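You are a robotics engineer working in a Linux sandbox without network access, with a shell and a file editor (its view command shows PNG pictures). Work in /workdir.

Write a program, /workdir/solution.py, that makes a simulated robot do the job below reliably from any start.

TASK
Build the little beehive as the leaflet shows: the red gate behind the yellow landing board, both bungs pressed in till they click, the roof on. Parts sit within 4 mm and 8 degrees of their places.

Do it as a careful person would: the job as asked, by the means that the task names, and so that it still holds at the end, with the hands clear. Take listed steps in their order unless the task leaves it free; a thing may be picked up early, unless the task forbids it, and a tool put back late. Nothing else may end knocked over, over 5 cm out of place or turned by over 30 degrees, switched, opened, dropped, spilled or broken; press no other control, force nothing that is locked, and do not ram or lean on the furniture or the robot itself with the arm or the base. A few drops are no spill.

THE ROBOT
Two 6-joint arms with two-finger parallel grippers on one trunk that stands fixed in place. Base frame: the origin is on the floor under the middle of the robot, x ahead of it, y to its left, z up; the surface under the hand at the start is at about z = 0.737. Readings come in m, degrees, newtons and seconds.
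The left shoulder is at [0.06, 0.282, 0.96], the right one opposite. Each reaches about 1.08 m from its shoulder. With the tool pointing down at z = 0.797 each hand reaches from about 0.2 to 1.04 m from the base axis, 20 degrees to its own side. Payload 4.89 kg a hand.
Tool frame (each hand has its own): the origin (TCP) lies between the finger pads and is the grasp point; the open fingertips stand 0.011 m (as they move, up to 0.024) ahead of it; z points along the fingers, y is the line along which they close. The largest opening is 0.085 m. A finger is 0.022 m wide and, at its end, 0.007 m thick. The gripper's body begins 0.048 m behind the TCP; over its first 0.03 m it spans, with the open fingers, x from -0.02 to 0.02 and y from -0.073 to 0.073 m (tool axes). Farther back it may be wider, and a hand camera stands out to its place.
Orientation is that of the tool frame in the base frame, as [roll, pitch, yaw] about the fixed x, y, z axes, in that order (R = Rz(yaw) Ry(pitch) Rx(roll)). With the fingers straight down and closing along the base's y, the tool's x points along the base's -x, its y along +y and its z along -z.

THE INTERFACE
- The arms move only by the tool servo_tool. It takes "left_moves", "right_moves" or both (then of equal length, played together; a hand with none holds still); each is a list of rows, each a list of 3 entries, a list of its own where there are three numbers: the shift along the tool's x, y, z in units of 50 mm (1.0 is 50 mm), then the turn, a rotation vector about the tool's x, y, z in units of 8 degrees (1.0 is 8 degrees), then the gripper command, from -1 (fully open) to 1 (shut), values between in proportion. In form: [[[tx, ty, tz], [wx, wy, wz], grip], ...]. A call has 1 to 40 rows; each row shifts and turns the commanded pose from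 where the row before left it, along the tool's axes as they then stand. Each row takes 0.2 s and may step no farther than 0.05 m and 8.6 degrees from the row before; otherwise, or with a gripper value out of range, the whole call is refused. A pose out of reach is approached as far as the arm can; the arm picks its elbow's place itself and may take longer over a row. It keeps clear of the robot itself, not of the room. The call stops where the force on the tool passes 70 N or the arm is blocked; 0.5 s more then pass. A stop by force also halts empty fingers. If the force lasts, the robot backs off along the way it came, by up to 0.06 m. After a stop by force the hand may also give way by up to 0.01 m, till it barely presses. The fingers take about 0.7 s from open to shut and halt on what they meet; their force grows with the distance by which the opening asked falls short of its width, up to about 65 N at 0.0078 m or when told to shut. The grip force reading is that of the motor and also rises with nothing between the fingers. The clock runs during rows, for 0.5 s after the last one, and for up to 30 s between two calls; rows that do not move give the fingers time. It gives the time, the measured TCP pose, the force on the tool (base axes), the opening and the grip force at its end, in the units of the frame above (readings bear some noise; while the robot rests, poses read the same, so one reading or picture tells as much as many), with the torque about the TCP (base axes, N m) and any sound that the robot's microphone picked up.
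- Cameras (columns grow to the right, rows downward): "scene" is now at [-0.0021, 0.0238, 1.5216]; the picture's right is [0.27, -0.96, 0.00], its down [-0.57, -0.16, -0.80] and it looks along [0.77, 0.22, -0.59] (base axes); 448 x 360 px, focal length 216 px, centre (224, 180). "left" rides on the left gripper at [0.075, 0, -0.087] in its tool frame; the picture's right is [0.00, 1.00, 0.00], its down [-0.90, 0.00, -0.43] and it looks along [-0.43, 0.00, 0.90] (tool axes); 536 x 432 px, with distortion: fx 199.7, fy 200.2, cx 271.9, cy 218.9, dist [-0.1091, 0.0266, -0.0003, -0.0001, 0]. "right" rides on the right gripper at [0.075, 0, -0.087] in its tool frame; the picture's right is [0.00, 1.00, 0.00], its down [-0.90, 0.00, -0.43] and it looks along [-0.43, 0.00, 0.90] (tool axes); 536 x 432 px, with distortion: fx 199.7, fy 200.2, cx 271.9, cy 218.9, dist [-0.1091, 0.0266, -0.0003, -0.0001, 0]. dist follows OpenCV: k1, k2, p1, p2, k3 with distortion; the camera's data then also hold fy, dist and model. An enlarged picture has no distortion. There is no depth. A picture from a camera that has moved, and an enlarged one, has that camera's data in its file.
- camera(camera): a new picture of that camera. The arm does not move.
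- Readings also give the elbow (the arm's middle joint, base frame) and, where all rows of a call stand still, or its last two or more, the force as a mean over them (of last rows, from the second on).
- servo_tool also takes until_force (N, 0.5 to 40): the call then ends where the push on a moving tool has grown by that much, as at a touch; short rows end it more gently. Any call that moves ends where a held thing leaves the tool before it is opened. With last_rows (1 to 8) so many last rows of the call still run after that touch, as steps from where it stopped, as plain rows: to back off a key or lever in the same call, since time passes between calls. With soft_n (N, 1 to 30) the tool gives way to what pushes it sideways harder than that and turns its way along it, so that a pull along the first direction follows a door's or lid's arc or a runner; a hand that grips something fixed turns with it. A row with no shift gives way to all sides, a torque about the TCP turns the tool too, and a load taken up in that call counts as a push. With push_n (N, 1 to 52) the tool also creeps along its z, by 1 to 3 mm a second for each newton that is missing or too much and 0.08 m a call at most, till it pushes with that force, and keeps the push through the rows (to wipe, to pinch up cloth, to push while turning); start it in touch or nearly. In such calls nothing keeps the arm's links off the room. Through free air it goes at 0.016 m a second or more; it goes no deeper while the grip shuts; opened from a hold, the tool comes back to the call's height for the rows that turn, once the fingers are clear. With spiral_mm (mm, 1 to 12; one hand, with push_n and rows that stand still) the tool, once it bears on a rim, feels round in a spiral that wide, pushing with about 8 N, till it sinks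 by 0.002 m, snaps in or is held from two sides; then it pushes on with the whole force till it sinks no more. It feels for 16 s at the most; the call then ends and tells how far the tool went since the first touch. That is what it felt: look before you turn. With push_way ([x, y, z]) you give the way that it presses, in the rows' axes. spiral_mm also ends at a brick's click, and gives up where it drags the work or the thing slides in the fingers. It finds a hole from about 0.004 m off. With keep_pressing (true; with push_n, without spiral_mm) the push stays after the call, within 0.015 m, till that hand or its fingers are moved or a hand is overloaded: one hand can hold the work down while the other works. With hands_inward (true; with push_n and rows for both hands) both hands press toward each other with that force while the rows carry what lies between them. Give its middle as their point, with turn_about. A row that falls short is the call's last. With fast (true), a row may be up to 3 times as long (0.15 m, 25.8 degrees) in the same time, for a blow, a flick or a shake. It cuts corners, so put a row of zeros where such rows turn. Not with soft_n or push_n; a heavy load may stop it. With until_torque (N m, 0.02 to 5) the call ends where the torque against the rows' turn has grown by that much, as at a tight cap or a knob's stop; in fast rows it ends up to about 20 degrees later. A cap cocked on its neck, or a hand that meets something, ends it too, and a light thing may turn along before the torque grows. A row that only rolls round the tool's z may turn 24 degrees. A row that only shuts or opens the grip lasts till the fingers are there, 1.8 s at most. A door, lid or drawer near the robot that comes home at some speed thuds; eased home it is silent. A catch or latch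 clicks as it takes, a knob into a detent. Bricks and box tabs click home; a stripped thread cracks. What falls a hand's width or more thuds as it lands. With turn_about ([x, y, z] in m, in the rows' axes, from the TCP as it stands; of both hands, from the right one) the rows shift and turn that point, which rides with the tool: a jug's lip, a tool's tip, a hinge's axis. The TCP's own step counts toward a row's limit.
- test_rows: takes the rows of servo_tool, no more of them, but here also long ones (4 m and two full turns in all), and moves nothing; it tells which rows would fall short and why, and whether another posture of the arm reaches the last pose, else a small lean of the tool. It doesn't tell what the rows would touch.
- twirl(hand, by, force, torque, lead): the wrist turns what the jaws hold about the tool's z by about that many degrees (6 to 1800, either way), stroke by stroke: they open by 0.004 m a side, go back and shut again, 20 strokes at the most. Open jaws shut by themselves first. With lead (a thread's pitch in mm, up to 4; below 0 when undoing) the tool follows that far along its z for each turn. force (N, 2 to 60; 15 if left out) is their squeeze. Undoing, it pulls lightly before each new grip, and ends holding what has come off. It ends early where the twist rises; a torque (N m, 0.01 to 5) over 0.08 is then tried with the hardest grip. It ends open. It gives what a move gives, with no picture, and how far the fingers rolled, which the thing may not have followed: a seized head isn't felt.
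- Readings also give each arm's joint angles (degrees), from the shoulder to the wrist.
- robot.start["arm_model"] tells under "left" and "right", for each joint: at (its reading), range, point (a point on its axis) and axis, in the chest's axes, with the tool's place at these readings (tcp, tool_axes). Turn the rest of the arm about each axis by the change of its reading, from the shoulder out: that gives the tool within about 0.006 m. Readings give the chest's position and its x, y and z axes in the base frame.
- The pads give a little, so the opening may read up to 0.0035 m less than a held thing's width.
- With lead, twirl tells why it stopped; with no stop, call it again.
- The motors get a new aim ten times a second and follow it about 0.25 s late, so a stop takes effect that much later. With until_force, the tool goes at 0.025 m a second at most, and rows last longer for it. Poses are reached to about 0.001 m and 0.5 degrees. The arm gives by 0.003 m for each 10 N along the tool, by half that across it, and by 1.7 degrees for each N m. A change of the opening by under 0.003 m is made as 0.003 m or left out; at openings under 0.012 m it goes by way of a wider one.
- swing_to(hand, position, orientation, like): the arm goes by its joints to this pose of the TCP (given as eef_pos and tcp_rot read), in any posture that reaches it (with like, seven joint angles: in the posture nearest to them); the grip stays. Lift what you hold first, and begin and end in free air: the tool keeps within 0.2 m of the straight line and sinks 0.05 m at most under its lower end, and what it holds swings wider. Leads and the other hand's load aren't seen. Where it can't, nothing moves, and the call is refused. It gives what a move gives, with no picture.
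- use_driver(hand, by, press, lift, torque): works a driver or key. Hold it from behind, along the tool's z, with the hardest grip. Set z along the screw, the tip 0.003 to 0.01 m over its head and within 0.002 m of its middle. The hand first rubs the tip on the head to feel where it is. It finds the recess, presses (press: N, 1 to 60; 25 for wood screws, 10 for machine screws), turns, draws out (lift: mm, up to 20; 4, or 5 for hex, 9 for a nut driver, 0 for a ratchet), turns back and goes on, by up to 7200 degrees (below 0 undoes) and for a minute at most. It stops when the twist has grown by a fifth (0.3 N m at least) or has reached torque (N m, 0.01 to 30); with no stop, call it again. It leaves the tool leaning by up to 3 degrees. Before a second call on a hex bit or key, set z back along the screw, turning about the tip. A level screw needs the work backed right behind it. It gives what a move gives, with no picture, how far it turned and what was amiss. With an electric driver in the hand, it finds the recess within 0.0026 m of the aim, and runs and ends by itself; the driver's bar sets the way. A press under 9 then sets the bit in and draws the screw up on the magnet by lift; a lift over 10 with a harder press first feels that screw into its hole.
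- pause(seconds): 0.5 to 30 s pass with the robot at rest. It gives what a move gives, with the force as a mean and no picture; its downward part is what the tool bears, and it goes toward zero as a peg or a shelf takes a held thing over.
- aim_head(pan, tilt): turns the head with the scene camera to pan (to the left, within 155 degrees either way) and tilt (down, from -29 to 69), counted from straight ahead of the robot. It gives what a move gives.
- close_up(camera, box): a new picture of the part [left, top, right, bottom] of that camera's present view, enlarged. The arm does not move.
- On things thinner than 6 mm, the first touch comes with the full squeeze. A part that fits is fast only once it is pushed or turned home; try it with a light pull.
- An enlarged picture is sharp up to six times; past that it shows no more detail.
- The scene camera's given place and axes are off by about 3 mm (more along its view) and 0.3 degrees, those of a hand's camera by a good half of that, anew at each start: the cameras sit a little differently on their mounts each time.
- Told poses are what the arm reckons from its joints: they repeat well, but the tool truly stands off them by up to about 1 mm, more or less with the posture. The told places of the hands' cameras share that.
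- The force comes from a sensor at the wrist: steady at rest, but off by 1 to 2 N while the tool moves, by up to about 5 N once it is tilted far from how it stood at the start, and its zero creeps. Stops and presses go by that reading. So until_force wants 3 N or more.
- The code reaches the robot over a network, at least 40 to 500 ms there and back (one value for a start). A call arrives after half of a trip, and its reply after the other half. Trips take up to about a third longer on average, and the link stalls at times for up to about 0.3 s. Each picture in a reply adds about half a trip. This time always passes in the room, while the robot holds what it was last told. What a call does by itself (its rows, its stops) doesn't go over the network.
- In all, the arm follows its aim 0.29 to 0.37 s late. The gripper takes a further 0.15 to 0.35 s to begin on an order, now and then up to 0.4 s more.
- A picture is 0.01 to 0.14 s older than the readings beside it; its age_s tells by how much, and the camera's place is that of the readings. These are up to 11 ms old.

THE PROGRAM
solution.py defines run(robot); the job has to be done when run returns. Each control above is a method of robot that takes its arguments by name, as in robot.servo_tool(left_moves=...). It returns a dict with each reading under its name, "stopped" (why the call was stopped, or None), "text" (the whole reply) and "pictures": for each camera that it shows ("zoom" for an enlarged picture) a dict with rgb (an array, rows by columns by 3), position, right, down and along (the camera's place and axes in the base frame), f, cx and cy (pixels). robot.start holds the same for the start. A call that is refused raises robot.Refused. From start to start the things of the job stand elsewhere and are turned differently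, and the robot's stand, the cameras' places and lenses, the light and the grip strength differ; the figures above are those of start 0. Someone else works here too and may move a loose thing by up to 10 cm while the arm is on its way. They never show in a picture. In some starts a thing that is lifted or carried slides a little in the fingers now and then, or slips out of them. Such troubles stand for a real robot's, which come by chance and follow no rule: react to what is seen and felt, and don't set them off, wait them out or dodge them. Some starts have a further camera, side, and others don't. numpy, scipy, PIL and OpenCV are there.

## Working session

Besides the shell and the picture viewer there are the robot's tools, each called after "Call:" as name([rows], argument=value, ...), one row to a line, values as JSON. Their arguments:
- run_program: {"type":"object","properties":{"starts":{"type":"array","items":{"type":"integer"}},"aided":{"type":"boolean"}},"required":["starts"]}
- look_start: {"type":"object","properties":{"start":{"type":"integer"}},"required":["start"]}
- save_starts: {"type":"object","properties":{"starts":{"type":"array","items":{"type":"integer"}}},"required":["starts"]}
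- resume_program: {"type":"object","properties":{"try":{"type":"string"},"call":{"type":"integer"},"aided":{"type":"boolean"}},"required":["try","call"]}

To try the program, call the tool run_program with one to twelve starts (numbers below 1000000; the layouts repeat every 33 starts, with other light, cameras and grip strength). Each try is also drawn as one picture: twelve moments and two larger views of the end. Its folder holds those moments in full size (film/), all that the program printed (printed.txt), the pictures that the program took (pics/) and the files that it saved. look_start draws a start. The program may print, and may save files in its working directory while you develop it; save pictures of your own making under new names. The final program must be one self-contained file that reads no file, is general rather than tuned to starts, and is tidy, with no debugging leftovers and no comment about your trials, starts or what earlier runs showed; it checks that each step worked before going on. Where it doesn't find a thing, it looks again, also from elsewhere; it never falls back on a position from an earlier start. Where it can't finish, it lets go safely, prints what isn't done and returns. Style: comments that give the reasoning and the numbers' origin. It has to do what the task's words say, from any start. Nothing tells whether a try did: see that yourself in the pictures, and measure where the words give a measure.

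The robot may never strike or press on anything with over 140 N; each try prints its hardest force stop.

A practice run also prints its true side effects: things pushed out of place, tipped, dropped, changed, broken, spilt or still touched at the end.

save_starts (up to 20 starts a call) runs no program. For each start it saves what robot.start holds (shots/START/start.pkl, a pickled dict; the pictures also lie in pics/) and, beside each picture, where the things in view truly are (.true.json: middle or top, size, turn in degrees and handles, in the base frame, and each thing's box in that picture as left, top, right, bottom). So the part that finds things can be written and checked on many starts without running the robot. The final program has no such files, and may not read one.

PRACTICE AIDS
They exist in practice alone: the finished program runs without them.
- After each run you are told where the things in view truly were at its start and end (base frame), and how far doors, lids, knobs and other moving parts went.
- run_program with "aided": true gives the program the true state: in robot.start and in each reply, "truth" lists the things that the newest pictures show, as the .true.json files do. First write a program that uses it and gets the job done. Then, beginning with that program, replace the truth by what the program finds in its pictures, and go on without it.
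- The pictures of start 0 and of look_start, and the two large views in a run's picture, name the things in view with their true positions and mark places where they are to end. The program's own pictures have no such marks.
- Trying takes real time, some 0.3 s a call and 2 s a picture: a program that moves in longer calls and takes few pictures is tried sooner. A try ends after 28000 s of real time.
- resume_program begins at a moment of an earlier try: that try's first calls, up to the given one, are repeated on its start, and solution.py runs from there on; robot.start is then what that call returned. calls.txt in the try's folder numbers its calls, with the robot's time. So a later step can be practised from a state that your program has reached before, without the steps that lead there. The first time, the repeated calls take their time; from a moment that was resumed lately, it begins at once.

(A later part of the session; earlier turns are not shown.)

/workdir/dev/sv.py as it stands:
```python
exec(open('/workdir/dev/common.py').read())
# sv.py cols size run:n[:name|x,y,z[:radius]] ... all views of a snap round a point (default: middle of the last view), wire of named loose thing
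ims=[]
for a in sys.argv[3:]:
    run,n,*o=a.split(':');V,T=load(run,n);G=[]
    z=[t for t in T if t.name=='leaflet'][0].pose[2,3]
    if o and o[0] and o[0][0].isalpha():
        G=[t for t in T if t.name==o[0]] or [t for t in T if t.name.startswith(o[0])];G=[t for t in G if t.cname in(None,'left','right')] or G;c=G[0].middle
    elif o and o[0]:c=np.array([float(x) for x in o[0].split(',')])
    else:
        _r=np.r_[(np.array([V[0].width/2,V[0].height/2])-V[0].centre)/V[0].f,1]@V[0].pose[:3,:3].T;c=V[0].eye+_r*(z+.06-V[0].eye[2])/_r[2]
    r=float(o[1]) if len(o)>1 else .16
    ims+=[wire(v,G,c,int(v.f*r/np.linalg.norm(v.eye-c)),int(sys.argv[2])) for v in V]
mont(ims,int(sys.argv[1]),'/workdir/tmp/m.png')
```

```bash
cd /workdir && cat src/90_job.py
```

```text
# ----------------------------------------------------------------------------
# The job
# ----------------------------------------------------------------------------

ATTEMPTS = 8  # at each step


class Job:
    def __init__(self, robot):
        self.body = Body(robot)
        self.room = Room(self.body)
        self.planner = Planner(self.body, self.room)
        self.done = 0  # steps of the leaflet

    def build(self):
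        self.get_ready()
        self.persist(self.survey)
        for step in STEPS:
            note('=====', self.done, step[0])  #D
            self.persist(self.put_in, self.room.assign(*step))
            self.done += 1

    def persist(self, action, *arguments):
        """Do something; after a setback, look at the table anew and try again."""
        for attempt in range(ATTEMPTS):
            self.planner.setbacks = attempt
            try:
                if attempt:
                    self.look_round()
                return action(*arguments)
            except Setback as why:
                print("Setback:", why)
                note('SETBACK', why)  #D
                if why.lost:
                    self.room.lose(why.lost)
        raise Setback(f"{ATTEMPTS} attempts failed")

    def withdraw(self):
        """Set down whatever is still held, and take the hands away."""
        for arm in sorted(self.body.arms, key=lambda arm: arm.held is not None):
            try:
                if arm.held:
                    self.put_down(arm)
                self.park(arm)
            except Setback as why:
                print("Setback:", why)

    # --- moving about ---

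    def travel(self, arm, target):
        poses = self.planner.way(arm, target)
        if poses is None:  # hemmed in: feel the way up first
            arm.glide(shift(z=40 * MM) @ arm.pose @ shift(z=-20 * MM), until_force=8)
            poses = self.planner.way(arm, target)
        if poses is None:
            raise Setback(f"the {arm.side} arm has no free way")
        stopped = arm.follow(poses, rest=1)
        if stopped or apart(arm.pose, target)[0] > 8 * MM:
            raise Setback(f"the {arm.side} arm fell short ({stopped})")

    def park(self, arm):
        if apart(arm.pose, arm.parking)[0] > 20 * MM:
            self.travel(arm, arm.parking)

    def go_to_any(self, arm, poses):
        """Go to the first of these poses to which there is a way. Returns whether there was one."""
        for pose in poses[:3]:
            if self.planner.way(arm, pose) is not None:
                self.travel(arm, pose)
                return True
        return False

    def free_arms(self, point):
        """The arms that hold nothing, the one whose hand is nearest to a point first."""
        return sorted((arm for arm in self.body.arms if not arm.held),
                      key=lambda arm: np.linalg.norm(arm.pose[:3, 3] - point))

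    # --- finding the things ---

    def get_ready(self):
        for arm in self.body.arms:
            arm.asked = 60 * MM  # at this opening the camera sees the pads best
            arm.follow(line(arm.pose, arm.parking, 40 * MM), rest=3)
            arm.calibrate_camera(self.room.rng)
        overview = self.room.overview()
        self.room.table = Table(overview, 0.74)  # the height told for the top, good to a centimetre or so
        self.room.find_missing([overview])

    def survey(self):
        """Find the table's true height and the head camera's true pose, and with them where everything is."""
        room = self.room
        left, right = self.body.arms
        marks = [(left, room.named("crown board")[0]), (left, room.floor), (right, room.wall_rack)]
        marks = [(arm, base, self.body.head.look(base.corners)) for arm, base in marks if base in room.known()]
        sightings = []
        for arm, base, far in marks:
            self.park(self.body.other(arm))
            if self.go_to_any(arm, self.planner.viewpoints(arm, base.middle, 0.3)):
                near = arm.camera.look(base.corners)
                if room.measure_height(base, near):
                    sightings.append((base, near, far))
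        if len(sightings) < max(3 - self.planner.setbacks, 1):
            raise Setback("the hands do not see the kit where the head saw it")
        room.calibrate_head(*map(list, zip(*sightings)))
        for arm in self.body.arms:
            self.park(arm)
        room.unseen, room.leads = set(room.everything), []
        room.table = Table(room.overview(), room.table.height)
        self.look_round()

    def look_round(self):
        """Find what is missing. Only then check the rest, since what has fallen may hide it."""
        for arm in self.body.arms:
            if not arm.held:
                self.park(arm)
        overview, rest = self.room.overview(), self.room.known()
        self.search_table(overview)
        self.room.check(rest, overview)
        if self.room.unseen & set(rest):
            self.search_table(overview)

    def search_table(self, overview):
        """Search in the head's view, and with a hand's camera for what that does not settle."""
        room = self.room
        room.find_missing([overview])
        spots = [point[:2] for thing, point in room.leads if thing in room.unseen]
        spots += itertools.product((0.9, 0.65), (0.1, 0.35, -0.15, 0.6, -0.4))  # all that the arms can reach
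        while room.unseen and spots:
            self.look_over(np.r_[spots[0], room.table.height + 0.04])
            spots = [spot for spot in spots if np.linalg.norm(np.subtract(spot, spots[0])) > 0.08]
        room.leads = [lead for lead in room.leads if lead[0] in room.unseen]

    def look_over(self, point):
        """Search around a point in three views: the head's, a hand's from above, and a hand's from some side."""
        room = self.room
        around = point + 0.2 * np.array([(1, 0, 0), (-1, 0, 0), (0, 1, 0), (0, -1, 0), (0, 0, 0.7)])
        views = [self.body.head.look(around, tiles=2)]
        arm = min(self.free_arms(point), key=lambda arm: abs(arm.linkage.base[1] - point[1]))
        above = self.planner.viewpoints(arm, point, 0.36, (85, 70, 55))
        aside = self.planner.viewpoints(arm, point, 0.33, (45, 65), (0, 130, -130))
        for poses in (above, room.rng.permutation(aside[:20])):
            if self.go_to_any(arm, poses):
                views.append(arm.camera.look(around, tiles=2))
                if room.known():
                    align_view(views[-1], room.known(), [], 1.5, room.rng)
        room.find_missing(views, point)
        self.park(arm)

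    def sits(self, part, aside, proud, angle):
        """Whether a part is off its seat by less than so many millimetres sideways and up, and degrees.

        One view tells depth badly, so a part that seems off is looked at from up to three sides.
        """
        views = []
        for _ in range(3):
            points = np.vstack([part.corners, part.surroundings()])
            views = self.room.study([self.post_lookout(part, views)], part, self.room.floor, points, views)
            note('seated', six(step_between(part.home, inverse(self.room.floor.pose) @ part.pose, apply(part.home, part.shape.middle))), np.array(part.misfit()) * [1000, 1000, 1])  #D
            if np.less(part.misfit(), (aside * MM, proud * MM, angle)).all():
                return True
        return False

    def post_lookout(self, part, views):
        """Bring a hand to where it adds to these views of a part in the hive. Returns its arm."""
        for arm, pose in self.planner.lookouts(self.free_arms(part.middle), part, views)[:6]:
            if pose is not arm.pose:
                self.park(self.body.other(arm))
            if pose is arm.pose or self.go_to_any(arm, [pose]):
                return arm
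        raise Setback(f"no hand gets a look at the {part.name}")

    # --- one part ---

    def put_in(self, part):
        room, arms = self.room, self.body.arms
        for thing in (room.floor, part):
            if thing in room.unseen:
                raise Setback(f"the {thing.name} has not been found")
        for arm in arms:
            if arm.held not in (None, part):
                self.put_down(arm)
        if part.carrier is room.floor and self.secure(part):
            return
        if room.group(room.floor) == [room.floor]:
            self.place_hive()
        while part.carrier not in arms or self.planner.landing(part.carrier) is None:
            grips = self.planner.route(part) or self.planner.stretch(part)
            if not grips:
                if part.carrier in arms:
                    self.put_down(part.carrier)
                raise part.trouble("cannot be brought to its place")
            if part.carrier in arms:
                self.hand_over(part, *grips[:2])
            else:
                self.pick(part, grips[0])
        self.lower(part.carrier)
        if not self.secure(part):
            raise Setback(f"the {part.name} does not sit right")

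    def place_hive(self):
        """Slide the floor nearer by one of its posts, if the arms could not fill it where it stands."""
        move = self.planner.hive_move()
        if move:
            (grip, way, cleared), floor = move, self.room.floor
            target = way[-1]
            for arm in self.body.arms:
                if arm.held:
                    self.put_down(arm)
            for bung in cleared:
                grips = self.planner.handiest(bung)
                if not grips:
                    raise Setback("a bung in the hive floor's way cannot be taken")
                self.pick(bung, grips[0])
                self.put_down(bung.carrier, [Thing("way", floor.shape, pose) for pose in way])
            opening = self.grasp(floor, grip)
            hold = inverse(grip.arm.pose) @ floor.pose
            stopped = grip.arm.follow(line(floor.pose, target, 5 * MM, 2) @ inverse(hold), rest=1, until_force=25)
            floor.pose = grip.arm.pose @ hold
            grip.arm.set_fingers(opening)
            grip.arm.glide(grip.arm.pose @ shift(z=-STAND_OFF))
            self.room.study([grip.arm], floor, None, floor.corners)
            if stopped or apart(floor.pose, target)[0] > 6 * MM or apart(floor.pose, target)[1] > 4:
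                raise Setback("the hive floor did not follow")

    def grasp(self, part, grip):
        """Look at a part from just over a grasp, and shut the fingers on it. Returns the opening that fits round it."""
        arm, room = grip.arm, self.room

        def opening():
            found = self.planner.openings(part, grip.grasp[None], np.array([grip.width]), room.obstacles([part]))
            if found[1][0] < 0.5 * MM or not arm.linkage.reaches(part.pose @ grip.grasp, -4 * MM):
                raise Setback(f"the {part.name} cannot be taken as planned")
            return found[0][0]

        self.park(self.body.other(arm))
        arm.asked = opening()
        self.travel(arm, part.pose @ grip.grasp @ shift(z=-STAND_OFF))
        room.study([arm], part, part.carrier, part.corners)
        if abs(opening() - arm.asked) > 2.9 * MM:
            arm.set_fingers(opening())
        opened = arm.asked
        self.close_on(part, grip)
        return opened

    def close_on(self, part, grip):
        """From the stand-off, put the fingers round the part and shut them."""
        arm, target = grip.arm, part.pose @ grip.grasp
        start, opening = target @ shift(z=-STAND_OFF), arm.asked
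        near = target @ shift(z=-32 * MM)  # no grasp is as deep as this
        arm.glide(near, until_force=6)
        arm.settle(near, (0, 0, 50 * MM))
        arm.glide(arm.pose @ shift(z=32 * MM), until_force=5)
        if apart(arm.pose, target)[0] < 3 * MM:
            arm.set_fingers(0)
            if -3.5 * MM < arm.opening - grip.width < 2 * MM:
                return
            arm.set_fingers(opening)
        arm.glide(start)
        raise part.trouble("was missed by the fingers")

    def pick(self, part, grip):
        arm = grip.arm
        self.grasp(part, grip)
        lift, carrier, start = self.planner.lift_for(part), part.carrier, arm.pose
        arm.take(part, grip.grasp)
        if arm.glide(lift @ start, until_force=12) and arm.glide(lift @ start, until_force=12):
            arm.glide(start, until_force=12)
            self.let_go(arm, carrier, part.pose)
            raise part.trouble("caught on something")
        arm.take(part, grip.grasp @ inverse(grip.skew))

    def hand_over(self, part, giving, taking):
        giver, taker = giving.arm, taking.arm
        meeting = self.planner.meeting(part, giving, taking)
        self.park(taker)
        self.travel(giver, meeting @ giving.grasp)
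        taker.asked = self.planner.taking_opening(taking.width)
        self.travel(taker, part.pose @ taking.grasp @ shift(z=-STAND_OFF))
        self.room.study([taker, giver], part, None, part.corners)
        self.close_on(part, taking)
        giver.held = None
        taker.take(part, taking.grasp)
        giver.set_fingers(self.planner.taking_opening(giving.width))
        giver.glide(giver.pose @ shift(z=-STAND_OFF))
        self.park(giver)

    def lower(self, arm):
        """Bring the held part over its seat, line it up by eye, let it down its guides, and let go."""
        part, kind, eyes = arm.held, arm.held.kind, [arm]
        angle, drop = self.planner.landing(arm)
        entry = kind.travel + 5 * MM

        def tool(height):
            return shift(z=height) @ part.seat() @ turn("z", angle) @ inverse(arm.hold)

        def height():
            return arm.pose[2, 3] - tool(0)[2, 3]

        def look():
            self.room.study(eyes, part, self.room.floor, np.vstack([part.corners, part.surroundings()]))

        def call_witness():
            """A hand's own camera sees a flat part edge on; the other hand's sees how it has swung between the pads."""
            other, mouth = self.body.other(arm), part.surroundings().mean(0)
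            if other not in eyes and self.go_to_any(other, self.planner.side_views(other, mouth, tool(0))):
                eyes.append(other)

        hold = arm.hold
        self.travel(arm, part.seat() @ kind.hover @ turn("z", angle) @ inverse(arm.hold))
        if self.planner.setbacks or kind.strays:
            call_witness()
        look()
        if np.abs(apply(arm.hold, kind.shape.corners) - apply(hold, kind.shape.corners)).max() > 3.5 * MM:
            call_witness()
            look()
        arm.follow([*line(arm.pose, tool(kind.travel + 18 * MM), 10 * MM), tool(entry)], rest=1, until_force=5)
        # Once inside its guides, a part that keeps rubbing may be pushed harder.
        for forces in ((5, 5), (5, 5), (5, 10), (5, 10, 15)):
            look()
            arm.settle(tool(entry), apply(arm.hold, UP * kind.shape.low[2]))
            note('off at entry', six(step_between(shift(z=entry), inverse(part.seat() @ turn("z", angle)) @ part.pose, UP * (kind.shape.low[2] + entry))))  #D
            for force in forces:
                heights = [height()]
                while heights[-1] > drop:  # 7 mm a second where it may meet an edge: the stop then comes within 8 N
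                    careful = any(-3 * MM < heights[-1] - narrow < 7 * MM for narrow in (*kind.narrows, 0))
                    heights.append(max(drop, heights[-1] - (1.4 if careful else 5) * MM))
                arm.follow([shift(z=h - heights[0]) @ arm.pose for h in heights[1:]], until_force=force)
                note('lowered to', round(height() / MM, 1), 'drop', drop / MM)  #D
                if height() < (kind.travel + MM if kind.tight else drop + 2.5 * MM):
                    part.fallen = False
                    self.let_go(arm, self.room.floor, part.seat())
                    return
                if height() > kind.travel - 2.5 * MM:
                    break
            arm.glide(shift(z=entry - height()) @ arm.pose, 8 * MM)
            call_witness()
        arm.glide(shift(z=HOVER) @ arm.pose)
        raise Setback(f"the {part.name} does not go in")

    def let_go(self, arm, carrier, pose):
        part, arm.held = arm.held, None
        part.carrier, part.pose, part.clicked = carrier, pose, False
        arm.set_fingers(arm.width + LET_GO)
        arm.glide(shift(z=45 * MM) @ arm.pose, 8 * MM)

    def put_down(self, arm, reserved=()):
        part = arm.held
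        for target in self.planner.resting_places(arm, reserved)[:6]:
            over = shift(z=part.shape.high[2] - part.shape.low[2] + 10 * MM) @ target
            if arm.linkage.reaches(over) and self.planner.way(arm, over) is not None:
                self.travel(arm, over)
                break
        arm.glide(shift(z=self.room.table.height - part.corners[:, 2].min() - 3 * MM) @ arm.pose, 3 * MM, until_force=5)
        self.let_go(arm, None, part.pose)

    def secure(self, part):
        """Look at a part that has been put in, and press it home if need be. Returns whether it sits right."""
        if part.kind.tight:
            if not part.clicked and self.sits(part, 4, 12, 30):  # its 8 mm plug stands in the hole's mouth
                part.clicked = self.press(part, (12, 22, 32, 42, 52))  # push fits take up to 45 N
            return self.sits(part, 3, 2 if part.clicked else 0.7, 8)
        sits = self.sits(part, 3.5, 2.5, 5)  # inside the 4 mm and 8 degrees asked for
        aside, proud, angle = part.misfit()
        if proud > 2.5 * MM and aside < 3 * MM and angle < 8:
            self.press(part, (10,))
            sits = self.sits(part, 3.5, 3, 5)
        if sits and part.hangs:  # its notches fix a hanging part better than the little that shows of it
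            part.pose = part.seat()
        return sits

    def press(self, part, forces):
        """Press on a part with shut fingertips, harder and harder till it clicks. Returns whether it did."""
        arm, target = self.planner.pressing(part, self.free_arms(part.middle)[0])
        self.park(self.body.other(arm))
        arm.asked, clicks = 0, self.body.clicks
        self.travel(arm, shift(z=20 * MM) @ target)
        arm.set_fingers(0)
        idle = arm.force
        arm.glide(shift(z=-3 * MM) @ target, 2 * MM, until_force=4)
        too_high = arm.pose[2, 3] - target[2, 3] > 4 * MM
        for force in () if too_high else forces:
            # Under load the arm bends askew and would tip a bung over; it gives about 0.25 mm for each newton.
            ease = np.clip(np.rint(0.25 * (arm.force - idle)[:2]), -2, 2) * MM
            arm.follow([shift(*ease) @ arm.pose], rest=6, push_n=force, push_way=(-UP @ arm.told[:3, :3]).tolist())
            if self.body.clicks > clicks:
                break
        for _ in range(2):  # the first move mostly unbends the arm
            arm.glide(shift(z=HOVER) @ target)
        if too_high:
            part.fallen = True
            raise Setback(f"the {part.name} feels higher than it looks", part)
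        return self.body.clicks > clicks


def run(robot):
    job = Job(robot)
    try:
        job.build()
    except Setback as why:
        print(f"Stopped: {why}. Not done:", ", ".join(step[0] for step in STEPS[job.done:]))
    else:
        print("The hive is built.")
    job.withdraw()
```

```bash
cd /workdir && wc -l runs/023_start89/calls.txt; head -5 runs/023_start89/calls.txt | cut -c1-220; awk -F'[ =:]+' '1' runs/023_start89/calls.txt | grep -n -E "t ?=? ?8(2[0-9]|3[0-9]|4[0-9])" | cut -c1-200 | head -40; python3 dev/sv.py 3 420 023_start89:69:0.9,0.2,0.87:0.25 023_start89:70:0.9,0.2,0.87:0.25 023_start89:71:0.9,0.2,0.87:0.25
```

```text
611 runs/023_start89/calls.txt
1 4.0 s servo_tool
2 4.2 s close_up
3 7.0 s servo_tool
4 7.1 s close_up
5 7.4 s close_up
```

View /workdir/tmp/m.png

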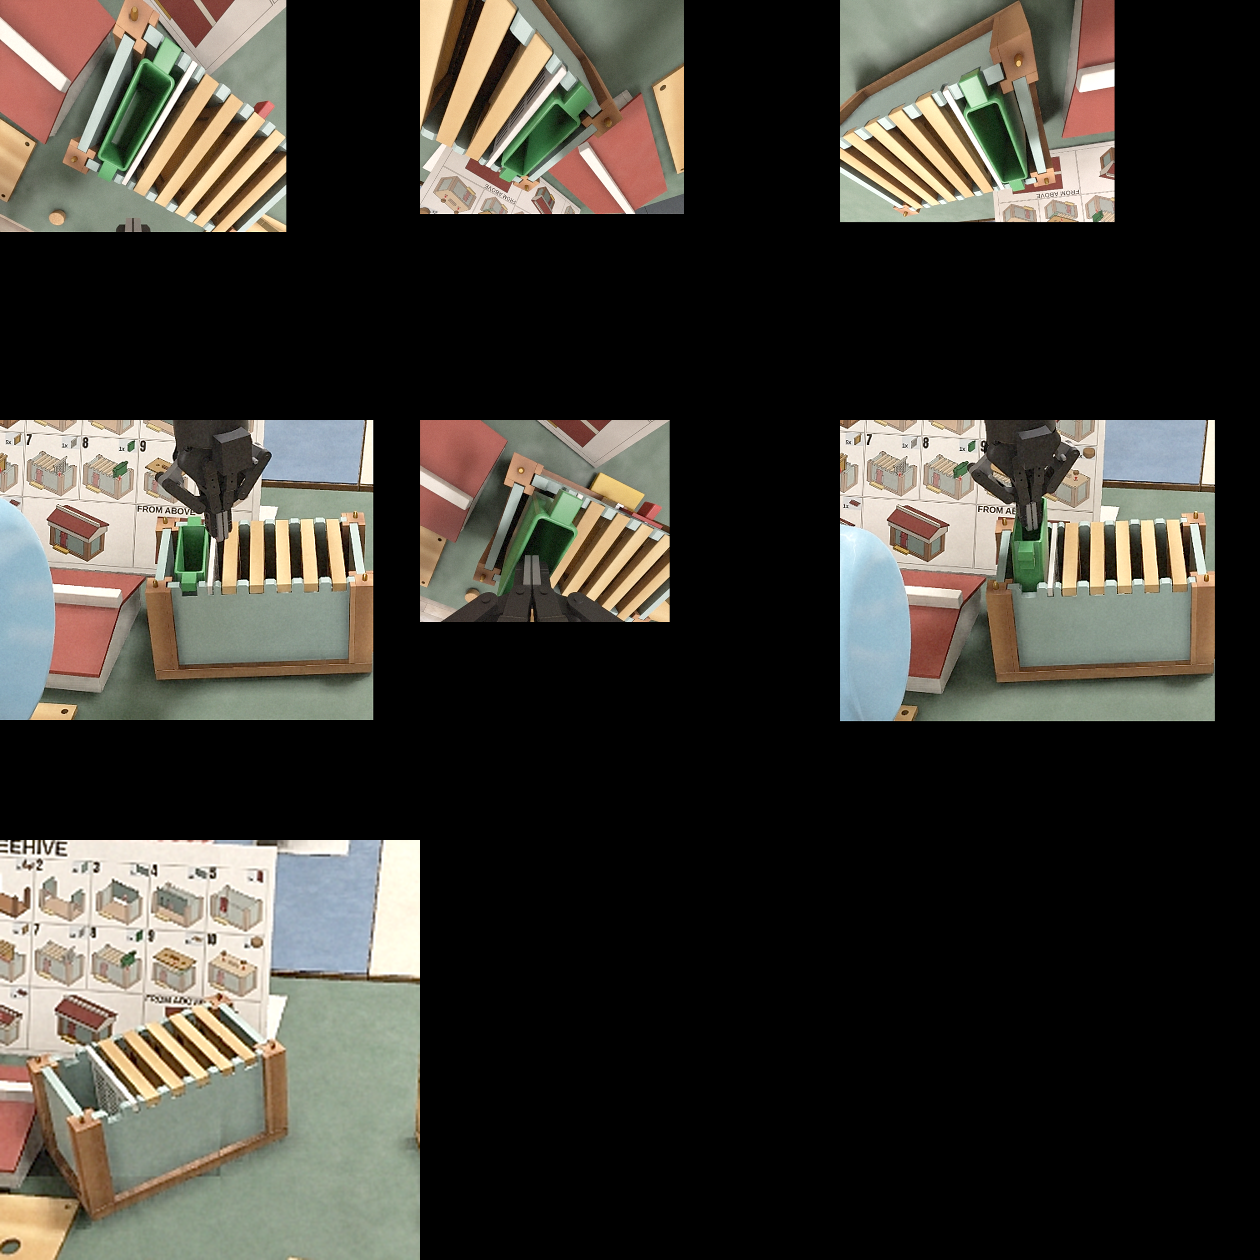

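```bash
cd /workdir && cat src/80_planner.py
```

```text
# ----------------------------------------------------------------------------
# Planning: ways through the air, grasps, and hand-overs
# ----------------------------------------------------------------------------

STAND_OFF = 50 * MM  # a grasp is looked at and approached from this far back
LET_GO = 3 * MM  # between the frames the fingers have room to open only this much
PASSING = 3.0  # the cost of a hand-over; a grasp that leans by 45 degrees costs 1
DROP_COST = 0.15 / MM  # the cost of letting a part slide the last of the way by itself

# grasp: the tool's pose in the part's frame; skew: the turn of the tool in it that the part follows once it is lifted
Grip = collections.namedtuple("Grip", "arm grasp width skew", defaults=[np.eye(4)])


class Planner:
    def __init__(self, body, room):
        self.body, self.room, self.rng = body, room, room.rng
        self.setbacks = 0  # at the present step: the more there were, the more freely other grasps are tried

    # --- ways ---

    def gaps(self, arm, poses):
        """For each tool pose, the room that the arm and its load have."""
        other = self.body.other(arm)
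        blocks = blocks_of(self.room.obstacles([arm.held]) + [other.hand()] + other.limbs())
        gaps = arm.linkage.gaps(poses, max(arm.opening, arm.asked), blocks)
        return np.minimum(gaps, shape_gaps(arm.held.shape, poses @ arm.hold, blocks)) if arm.held else gaps

    def way(self, arm, target):
        """Tool poses, one for each row, on a free way to the target; None if none is found."""
        linkage = arm.linkage
        first, last = linkage.stances(np.array([arm.pose, target]))
        longest = max(linkage.LONGEST, np.hypot(*first[1:3]), np.hypot(*last[1:3]))

        def raised(stance, by):
            stance = stance + [0, 0, by, 0, 0, 0]
            stance[1] = min(stance[1], np.sqrt(max(longest ** 2 - stance[2] ** 2, 0.04)))
            return stance

        lifts = sorted(itertools.product((0, 0.04, 0.1, 0.2), repeat=2), key=sum)
        options = [[raised(first, a), raised(last, b)] for a, b in lifts]
        for _ in range(40):
            via = (first + last) / 2 + self.rng.normal([0, -0.08, 0.1, 0, 0, 0], [0.3, 0.1, 0.1, 0.3, 0.3, 0.5])
            if linkage.allows(via):
                options.append([raised(first, self.rng.uniform(0, 0.1)), via, raised(last, self.rng.uniform(0, 0.1))])
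        best, best_room = None, 6 * MM
        for vias in options:
            stances, runs, angles = self._sample(linkage, [first, *vias, last])
            poses = linkage.poses(stances)
            gaps = self.gaps(arm, poses)
            # Near its ends a way may be as tight as they are, if it leads away from there.
            gone = np.r_[0, np.cumsum(runs + np.radians(angles) * 0.1)]
            excused = gaps >= np.minimum(gaps[0] + 0.25 * gone, gaps[-1] + 0.25 * (gone[-1] - gone)) - 3 * MM
            room = np.where(excused, FAR, gaps).min()
            margins = self.room.table.margins(poses[:, :3, 3])
            if arm.held and margins.min() < min(margins[0], margins[-1], 0.1) - 20 * MM:
                room = min(room, 15 * MM)  # a second choice: what slipped there would fall off the table
            if room > best_room:
                # The arm rounds corners by a third of a row's length, so rows are short where room is.
                strides = np.clip(np.minimum(gaps[1:], gaps[:-1]), 10 * MM, 42 * MM)
                rows = np.r_[0, np.cumsum(np.maximum(runs, angles / 7.5 * 42 * MM) / strides + 1e-9)]
                times = np.linspace(0, rows[-1], int(np.ceil(rows[-1])) + 1)[1:]
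                best = linkage.poses(np.stack([np.interp(times, rows, column) for column in stances.T], 1))
                best_room = room
            if best_room > 25 * MM:
                break
        return best

    @staticmethod
    def _sample(linkage, corners):
        """Stances about 15 mm or 5 degrees apart along the corners, with the metres and degrees between them."""
        stances = [corners[0]]
        for a, b in zip(corners, corners[1:]):
            count = int(np.ceil(np.linalg.norm((b - a) / [0.02, 0.015, 0.015, 0.06, 0.06, 0.09])))
            stances += list(np.linspace(a, b, count + 1)[1:])
        stances = np.array(stances + [corners[-1]])
        poses = linkage.poses(stances)
        steps = inverse(poses[:-1]) @ poses[1:]
        angles = np.degrees(Rotation.from_matrix(steps[:, :3, :3]).magnitude())
        return stances, np.linalg.norm(steps[:, :3, 3], axis=1), angles

    def viewpoints(self, arm, point, distance, slopes=(60, 45, 75, 30), rolls=(0,)):
        """Free tool poses from which the hand's camera sees a point past its fingers, the best first."""
        toward = point - arm.linkage.base
        ahead = np.degrees(np.arctan2(toward[1], toward[0]))
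        poses = np.array([shift(*point) @ turn("z", ahead + aside) @ turn("y", 90 + slope) @ turn("z", roll)
                          @ shift(*-arm.camera.mount[:3, 3] - UP * distance * farther) for farther, roll, slope, aside
                          in itertools.product((1, 1.3, 1.7), rolls, slopes, (0, -30, 30, -60, 60))])
        poses = poses[arm.linkage.reaches(poses, 10 * MM)]
        return poses[self.gaps(arm, poses) > 40 * MM] if len(poses) else poses

    def lookouts(self, arms, part, views):
        """(arm, tool pose) from which a hand sees a fair share of a part in the hive, from other sides than the views.

        Those that need no move come first.
        """
        options = [(arm, arm.pose) for arm in arms if np.linalg.norm(arm.pose[:3, 3] - part.middle) < 0.2]
        options += [(arm, pose) for arm in arms
                    for pose in self.viewpoints(arm, part.middle, 0.22, (60, 45, 75, 90), (0, 130, -130))[:60]]
        points = apply(part.pose, self.rng.permutation(part.shape.points)[:80])
        worths = []
        for arm, pose in options:
            eye = (pose @ arm.camera.mount)[:3, 3]
            hidden = [thing.shape.hides(apply(inverse(thing.pose), eye), apply(inverse(thing.pose), points))
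                      for thing in (arm.hand(pose), *self.room.group(self.room.floor, [part]))]
            novelty = [np.linalg.norm(unit(eye - part.middle) - unit(view.eye - part.middle)) for view in views]
            worths.append((1 - np.any(hidden, axis=0).mean()) * min([0.8, *novelty]))  # 0.8 is about 45 degrees
        note('lookouts', np.array(worths[:1]) / .8, round(max(worths, default=0) / .8, 2))  #D
        return [option for option, worth in zip(options, worths) if worth > (0.75 if views else 0.4) * max(worths)]

    def side_views(self, arm, point, lowest):
        """Viewpoints that face the other hand's load and leave that hand its way down to the lowest pose."""
        holder, poses = self.body.other(arm), self.viewpoints(arm, point, 0.28, slopes=(30, 45))
        way = [thing for pose in line(holder.pose, lowest, 40 * MM)
               for thing in [holder.hand(pose), *holder.limbs(pose)]]
        poses = poses[arm.linkage.gaps(poses, arm.opening, blocks_of(way)) > 40 * MM] if len(poses) else poses
        return sorted(poses, key=lambda pose: -round(abs(pose[:3, 2] @ holder.pose[:3, 1]), 2))

    # --- grasps ---

    def openings(self, part, grasps, widths, things):
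        """For each grasp: the opening that leaves the fingers most room on their way in, and that room."""
        poses = part.pose @ grasps
        around, with_part = blocks_of(things), blocks_of([part, *things])
        openings, rooms = np.zeros(len(poses)), np.zeros(len(poses))
        for width in np.unique(widths):
            rows = np.flatnonzero(widths == width)
            rows = rows[shape_gaps(hand_shape(round(width / MM)), poses[rows], around, MM) > 0.5 * MM]
            for extra in (24, 14, 8, 5, 3):
                rows = rows[rooms[rows] < (extra / 2 - 0.3) * MM]
                opening = min(width + extra * MM, WIDEST)
                gaps = np.min([shape_gaps(hand_shape(round(opening / MM)), poses[rows] @ shift(z=-back),
                                          with_part, 7 * MM)
                               for back in (0, STAND_OFF / 3, STAND_OFF)], axis=0)
                better = gaps > rooms[rows] + 0.3 * MM
                openings[rows[better]], rooms[rows[better]] = opening, gaps[better]
        return openings, rooms

    def lift_for(self, part):
        """The straight move that takes a part clear of what it stands in or lies among."""
        if not part.fallen:
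            around = [t.corners[:, 2].max() for t in self.room.group(part.carrier, [part])] if part.carrier else [0]
            return shift(z=max(max(around) - part.corners[:, 2].min(), 10 * MM) + 15 * MM)
        blocks, options = blocks_of(self.room.obstacles([part])), []
        for slant, bearing in [(0, 0), *itertools.product((15, 30, 50), range(0, 360, 30))]:
            way = (turn("z", bearing) @ turn("y", slant))[:3, 2]
            moves = np.array([shift(*way * length * MM) for length in range(5, 200, 5)])
            gaps = shape_gaps(part.shape, moves @ part.pose, blocks, 20 * MM)
            clear = min(np.flatnonzero(gaps < 15 * MM).max(initial=3) + 1, len(moves) - 1)
            scraping = np.maximum(-gaps, 0).sum() / MM
            options.append((scraping + 0.3 * clear + 0.2 * slant + self.rng.uniform(0, 2 * self.setbacks),
                            moves[clear]))
        return min(options, key=lambda option: option[0])[1]

    def pickups(self, part, grasps, widths):
        """For each arm, the cost of each grasp for taking the part where it is."""
        things, poses = self.room.obstacles([part]), part.pose @ grasps
        stops = np.array([poses, poses @ shift(z=-STAND_OFF), self.lift_for(part) @ poses])
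        costs = {arm: self._reach_costs(arm, stops, blocks_of(things)) for arm in self.body.arms}
        rows = np.isfinite(list(costs.values())).any(0)
        rooms = np.zeros(len(poses))
        rooms[rows] = self.openings(part, grasps[rows], widths[rows], things)[1]
        return {arm: np.where(rooms > MM, cost + 1.5 * ramp(rooms, 5 * MM, MM), np.inf) for arm, cost in costs.items()}

    def handiest(self, part, lean=0):
        """The grips that can take a part where it is, the best first. With a lean, the pads meet it that far askew."""
        kind, slope = part.kind, abs(np.sin(np.radians(lean)))
        pivot = shift(z=tip_reach(kind.widths[0]) - 7 * MM)  # the middle of the 14 mm that the pads cover of a handle
        skew = pivot @ turn("x", lean) @ inverse(pivot)
        grasps, widths = kind.grasps @ shift(z=-10 * MM * slope) @ skew, kind.widths + 12 * MM * slope
        options = [(cost, Grip(arm, grasp, width, skew)) for arm, costs in self.pickups(part, grasps, widths).items()
                   for cost, grasp, width in zip(costs + kind.costs, grasps, widths) if np.isfinite(cost)]
        return [grip for _, grip in sorted(options, key=lambda option: option[0])]

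    def stretch(self, part):
        """Grips for a part whose handle lies just out of reach: leaning across it gains 5 mm for each degree."""
        if part.carrier or part.kind.passable:
            return []
        return [grip for lean in (5, 10, 15, 20) for side in SIGNS for grip in self.handiest(part, side * lean)]

    @staticmethod
    def _reach_costs(arm, stops, blocks, spare=4 * MM):
        """For each column of tool poses: infinite if the arm cannot take them all, and more near its limits."""
        linkage = arm.linkage
        stances = linkage.stances(stops)
        costs = np.where(linkage.allows(stances, spare).all(0), 0.6 * ~linkage.allows(stances, 15 * MM).all(0), np.inf)
        rows = np.flatnonzero(np.isfinite(costs))
        costs[rows[linkage.link_gaps(stops[0, rows], blocks) < 5 * MM]] = np.inf
        return costs

    @staticmethod
    def drops(kind, poses, widths, blocks):
        """For each tool pose at a seat: how far above it the fingers have room to let go (infinite if too far)."""
        drops = np.full(len(poses), np.inf)
        for width in np.unique(widths):
            rows, hand = np.flatnonzero(widths == width), hand_shape(round((width + LET_GO) / MM))
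            for drop in np.arange(kind.slide, 0, -1.5 * MM):
                rows = rows[shape_gaps(hand, shift(z=drop) @ poses[rows], blocks, MM) > 0.3 * MM]
                drops[rows] = drop
        return drops

    def landings(self, part, grasps, widths, arms, spare=4 * MM):
        """For each arm and grasp: (the cost of putting the part in so, the part's turn, its drop)."""
        kind, blocks = part.kind, blocks_of(self.room.obstacles([part]))
        costs, drops = [], []
        sideways = np.abs(grasps[:, 2, 1]) < 0.2  # a finger under the part would lift it out again
        for angle in kind.turns:
            poses = part.seat() @ turn("z", angle) @ grasps
            stops = np.array([poses, part.seat() @ kind.hover @ turn("z", angle) @ grasps])
            reach = np.array([self._reach_costs(arm, stops, blocks, spare) for arm in arms])
            rows = np.isfinite(reach).any(0) & sideways
            drops.append(np.full(len(poses), np.inf))
            drops[-1][rows] = self.drops(kind, poses[rows], widths[rows], blocks)
            costs.append(reach + DROP_COST * drops[-1] + kind.blindness(grasps))
        best = np.argmin(costs, axis=0)
        return {arm: (np.min(costs, axis=0)[i], np.take(kind.turns, best[i]),
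                      np.array(drops)[best[i], np.arange(len(grasps))])
                for i, arm in enumerate(arms)}

    def landing(self, arm):
        """(turn, drop) with which the arm can put in what it holds as it holds it, or None."""
        cost, angle, drop = self.landings(arm.held, inverse(arm.hold)[None], np.array([arm.width]), [arm], -4 * MM)[arm]
        return (angle[0], drop[0]) if np.isfinite(cost[0]) else None

    def pressing(self, part, near):
        """The arm and tool pose with which shut fingertips stand most nearly upright on the middle of a part's top."""
        top = apply(part.pose, (*part.shape.middle[:2], part.shape.high[2]))
        blocks = blocks_of(self.room.obstacles([part]))
        for lean, arm in itertools.product(range(0, 61, 5), (near, self.body.other(near))):
            # Leaning pads touch with a corner, 8 mm from their middle.
            poses = np.array([shift(*top) @ turn("z", yaw) @ turn("y", 180 - side * lean)
                              @ shift(-side * np.sign(lean) * 8 * MM, 0, -tip_reach(0))
                              for yaw in range(0, 360, 15) for side in SIGNS])
            poses = poses[arm.linkage.reaches(poses, 6 * MM) & arm.linkage.reaches(shift(z=HOVER) @ poses)]
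            poses = poses[arm.linkage.gaps(poses, 0, blocks) > -MM] if len(poses) else poses
            if len(poses):
                return arm, min(poses, key=lambda pose: apart(arm.pose, pose)[1])
        raise Setback(f"no arm can press on the {part.name}")

    def resting_places(self, arm, reserved):
        """Tool poses that set the held part upright in its rack, or on the table close by, clear of reserved things."""
        part, room = arm.held, self.room
        spots = room.table.scatter(3000, self.rng) - UP * part.shape.low[2]
        spots = sorted(spots[room.table.margins(spots) > part.shape.radius + 30 * MM],
                       key=lambda p: np.linalg.norm(p - part.middle))
        poses = np.array([shift(*spot) @ turn("z", heading(part.pose)) for spot in spots])
        poses = poses[shape_gaps(part.shape, poses, blocks_of([*room.known([part]), *reserved])) > 35 * MM]
        if part.store in room.known():
            poses = np.concatenate([[part.store.pose @ part.stored @ turn("z", a) for a in part.kind.turns], poses])
        poses = poses @ inverse(arm.hold)
        poses = poses[arm.linkage.reaches(poses, 5 * MM)]
        return poses[arm.linkage.gaps(poses, arm.width, blocks_of(room.obstacles([part]))) > 0] if len(poses) else poses

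    # --- the hive's place ---

    def _seatings(self):
        """All ways to put in every part: (tool poses in the hive, low and high; each arm's costs; first rows)."""
        built, stops, costs = [Thing("floor", self.room.floor.shape, place())], [], []
        for name, home, _ in STEPS:
            part = self.room.named(name)[0]
            kind = part.kind
            own = kind.costs + self.drops(kind, home @ kind.grasps, kind.widths, blocks_of(built)) * DROP_COST
            rows = np.isfinite(own)
            poses = np.concatenate([home @ turn("z", angle) @ kind.grasps[rows] for angle in kind.turns])
            takes = [arm.linkage.reaches(part.pose @ kind.grasps[rows]) for arm in self.body.arms]
            stops.append([poses, kind.hover @ poses])
            costs.append(np.tile(own[rows] - own.min() + np.where(takes, 0, 1.0 if kind.passable else np.inf),
                                 len(kind.turns)))
            built.append(Thing(name, kind.shape, home))
        return np.concatenate(stops, 1), np.hstack(costs), np.cumsum([0] + [c.shape[1] for c in costs[:-1]])

    def hive_move(self):
        """How to slide the bare floor to where the arms can fill it, or None to leave it.

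        Returns the grip, the floor's poses on the way, and the bungs that have to be cleared off that way.
        """
        room, floor = self.room, self.room.floor
        stops, costs, firsts = self._seatings()

        def strain(pose, spare):
            """How much more than its best grasp the worst step costs."""
            fits = [arm.linkage.reaches(pose @ stops, spare).all(0) for arm in self.body.arms]
            return np.minimum.reduceat(np.where(fits, costs, np.inf).min(0), firsts).max()

        best, least = None, strain(floor.pose, 6 * MM)
        moves = np.array(list(itertools.product(range(-150, 31, 10), range(-120, 121, 20), range(-54, 55, 9))))
        far, angle = np.hypot(moves[:, 0], moves[:, 1]), np.abs(moves[:, 2])
        # It is moved only where that is needed, and by under 5 cm and 30 degrees where that will do.
        prices = 1.5 + far / 100 + angle / 90 + 1.5 * ((far > 45) | (angle > 27))
        bungs = [bung for bung in room.named("bung") if bung in room.known() and self.handiest(bung)]
        around = blocks_of(room.known([floor, *bungs]))
        least_gap = min(shape_gaps(floor.shape, floor.pose[None], around)[0] - 2 * MM, 8 * MM)
        grips = self.handiest(floor)
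        for price, (x, y, yaw) in sorted(zip(prices, moves.tolist())):
            if price >= least:
                break
            way = line(floor.pose, place(x, y) @ floor.pose @ turn("z", yaw), 10 * MM, 4)
            gaps = shape_gaps(floor.shape, way, around)
            if gaps.min() > least_gap:
                cleared = [bung for bung in bungs if shape_gaps(floor.shape, way, blocks_of([bung])).min() < 12 * MM]
                total = price + 0.5 * len(cleared) + ramp(gaps[-1], 50 * MM, 10 * MM) + strain(way[-1], 14 * MM)
                grip = self._towing_grip(way, grips) if total < least else None
                if grip:
                    best, least = (grip, way, cleared), total
                    note('hive move', x, y, yaw, round(total, 2), len(cleared), gaps[-1], grip.arm.side, describe(grip.grasp))  #D
        return best

    def _towing_grip(self, way, grips):
        blocks = blocks_of(self.room.obstacles([self.room.floor]))
        for grip in grips:
            poses = np.concatenate([way @ grip.grasp, [way[-1] @ grip.grasp @ shift(z=-STAND_OFF)]])
            linkage, opening = grip.arm.linkage, grip.width + 24 * MM
            if linkage.reaches(poses, 10 * MM).all() and linkage.gaps(poses, opening, blocks).min() > 8 * MM:
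                return grip
        return None

    # --- hand-overs ---

    def route(self, part):
        """The cheapest series of up to three grips, on alternate arms, that takes the part to its seat."""
        kind, arms = part.kind, self.body.arms
        options = list(zip(kind.grasps, kind.widths, kind.costs))
        if part.carrier in arms:  # the present hold is one more grasp, and the only one to begin with
            options.append((inverse(part.carrier.hold), part.carrier.width, 0))
        elif part.fallen or self.setbacks > 2:
            options += makeshift_grasps(part, blocks_of(self.room.obstacles([part])), self.rng)
        grasps, widths, costs = map(np.array, zip(*options))
        costs += self.rng.uniform(0, 0.5 * max(self.setbacks - 1, 0), len(costs))
        lands = {arm: found[0] for arm, found in self.landings(part, grasps, widths, arms).items()}
        if part.carrier in arms:
            takes = {arm: np.full(len(costs), np.inf) for arm in arms}
            takes[part.carrier][-1], lands[part.carrier][-1] = 0, np.inf
        else:
            takes = self.pickups(part, grasps, widths)
        least = [(lands[arm] + costs)[:len(kind.costs)].min() for arm in arms]
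        queue = []  # (least total cost, unfinished, cost so far, ((arm, grasp), ...))

        def offer(cost, chain):
            side, index = chain[-1]
            onward = min(least[1 - side], PASSING + least[side] if len(chain) == 1 else np.inf)
            for unfinished, total in enumerate((cost + lands[arms[side]][index], cost + PASSING + onward)):
                if np.isfinite(total) and len(chain) + unfinished <= 3:
                    heapq.heappush(queue, (total, unfinished, cost, chain))

        for side, index in np.argwhere(np.isfinite([takes[arm] for arm in arms])):
            offer(takes[arms[side]][index] + costs[index], ((side, index),))
        done = set()
        for _ in range(3000):
            if not queue:
                break
            _, unfinished, cost, chain = heapq.heappop(queue)
            grips = [Grip(arms[side], grasps[index], widths[index]) for side, index in chain]
            if (unfinished and chain[-1] in done) or (len(chain) > 1 and self.meeting(part, *grips[-2:]) is None):
                continue
            if not unfinished:
                note('route', part.name, round(cost, 2), [(g.arm.side, describe(g.grasp)) for g in grips])  #D
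                return grips
            done.add(chain[-1])
            rooms = self._room_between_hands(grips[-1], kind)
            for index in np.flatnonzero(rooms > 7 * MM):
                offer(cost + PASSING + costs[index] + ramp(rooms[index], 15 * MM, 7 * MM),
                      chain + ((1 - chain[-1][0], index),))
        return None

    @staticmethod
    def taking_opening(width):
        return min(width + 18 * MM, WIDEST)

    def _room_between_hands(self, grip, kind):
        """For each of the kind's grasps, the gap between that hand and the one that holds the part."""
        blocks = blocks_of([Thing("hand", hand_shape(round(opening / MM)), grip.grasp @ shift(z=-back))
                            for opening, back in ((grip.width, 0), (self.taking_opening(grip.width), 0),
                                                  (self.taking_opening(grip.width), STAND_OFF))])
        rooms = np.full(len(kind.grasps), 15 * MM)
        for width in np.unique(kind.widths):
            wide = self.taking_opening(width)
            # Shut, the pads are guided by the part, so they need 4 mm less.
            for opening, back, bonus in ((wide, 0, 0), (wide, STAND_OFF, 0), (width, 0, 4 * MM)):
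                rows = (kind.widths == width) & (rooms > 7 * MM)
                gaps = shape_gaps(hand_shape(round(opening / MM)), kind.grasps[rows] @ shift(z=-back), blocks, 15 * MM)
                rooms[rows] = np.minimum(rooms[rows], gaps + bonus)
        return rooms

    def meeting(self, part, giver, taker):
        """A pose of the part in which both arms can hold it, each from its own side; None if there is none."""
        left, right = (apply(grip.grasp, (0, 0, -Linkage.TOOL))
                       for grip in sorted((giver, taker), key=lambda g: -g.arm.outward))
        across = unit(left - right)
        upward = (left + right) / 2 - part.shape.middle + 0.01 * UP
        upward = unit(upward - across * (upward @ across))
        facing = pose_of(np.array([np.cross(across, upward), across, upward]), 0) @ shift(*-part.shape.middle)
        # It is best well over the table, where a part that slips is not lost.
        spots = np.array([(x, 0.05, self.room.table.height + 0.28) for x in np.arange(0.6, 0.8, 0.01)])
        spots = spots[[np.minimum(self.room.table.margins(spots), 0.16).argmax(), 0]]
        poses = np.array([shift(*spot) @ MEETING_TURNS @ facing for spot in spots])
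        reached = np.all([grip.arm.linkage.reaches(poses @ grip.grasp @ shift(z=-back), 15 * MM)
                          for grip in (giver, taker) for back in (0, STAND_OFF)], axis=0)
        things = self.room.obstacles([part])
        for pose in poses[reached & (reached.cumsum(1) <= 10)]:
            tool = pose @ giver.grasp
            giving = [Thing("hand", hand_shape(round(giver.width / MM)), tool)] + giver.arm.limbs(tool)
            taking = np.array([pose @ taker.grasp, pose @ taker.grasp @ shift(z=-STAND_OFF)])
            if (taker.arm.linkage.link_gaps(taking, blocks_of(giving)).min() > 25 * MM
                    and taker.arm.linkage.gaps(taking, taker.width, blocks_of(things + giving[1:])).min() > 25 * MM
                    and giver.arm.linkage.gaps(tool[None], giver.width, blocks_of(things))[0] > 25 * MM
                    and shape_gaps(part.shape, pose[None], blocks_of(things))[0] > 25 * MM):
                return pose
        return None


# Ways to turn the two hands and the part at a hand-over: the plainest come first.
MEETING_TURNS = np.array([turn("z", yaw) @ turn("x", roll) @ turn("y", pitch) for yaw, roll, pitch in sorted(
    itertools.product((0, -25, 25), (0, -25, 25), (0, -25, -50, -80, 25)), key=np.linalg.norm)])
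```

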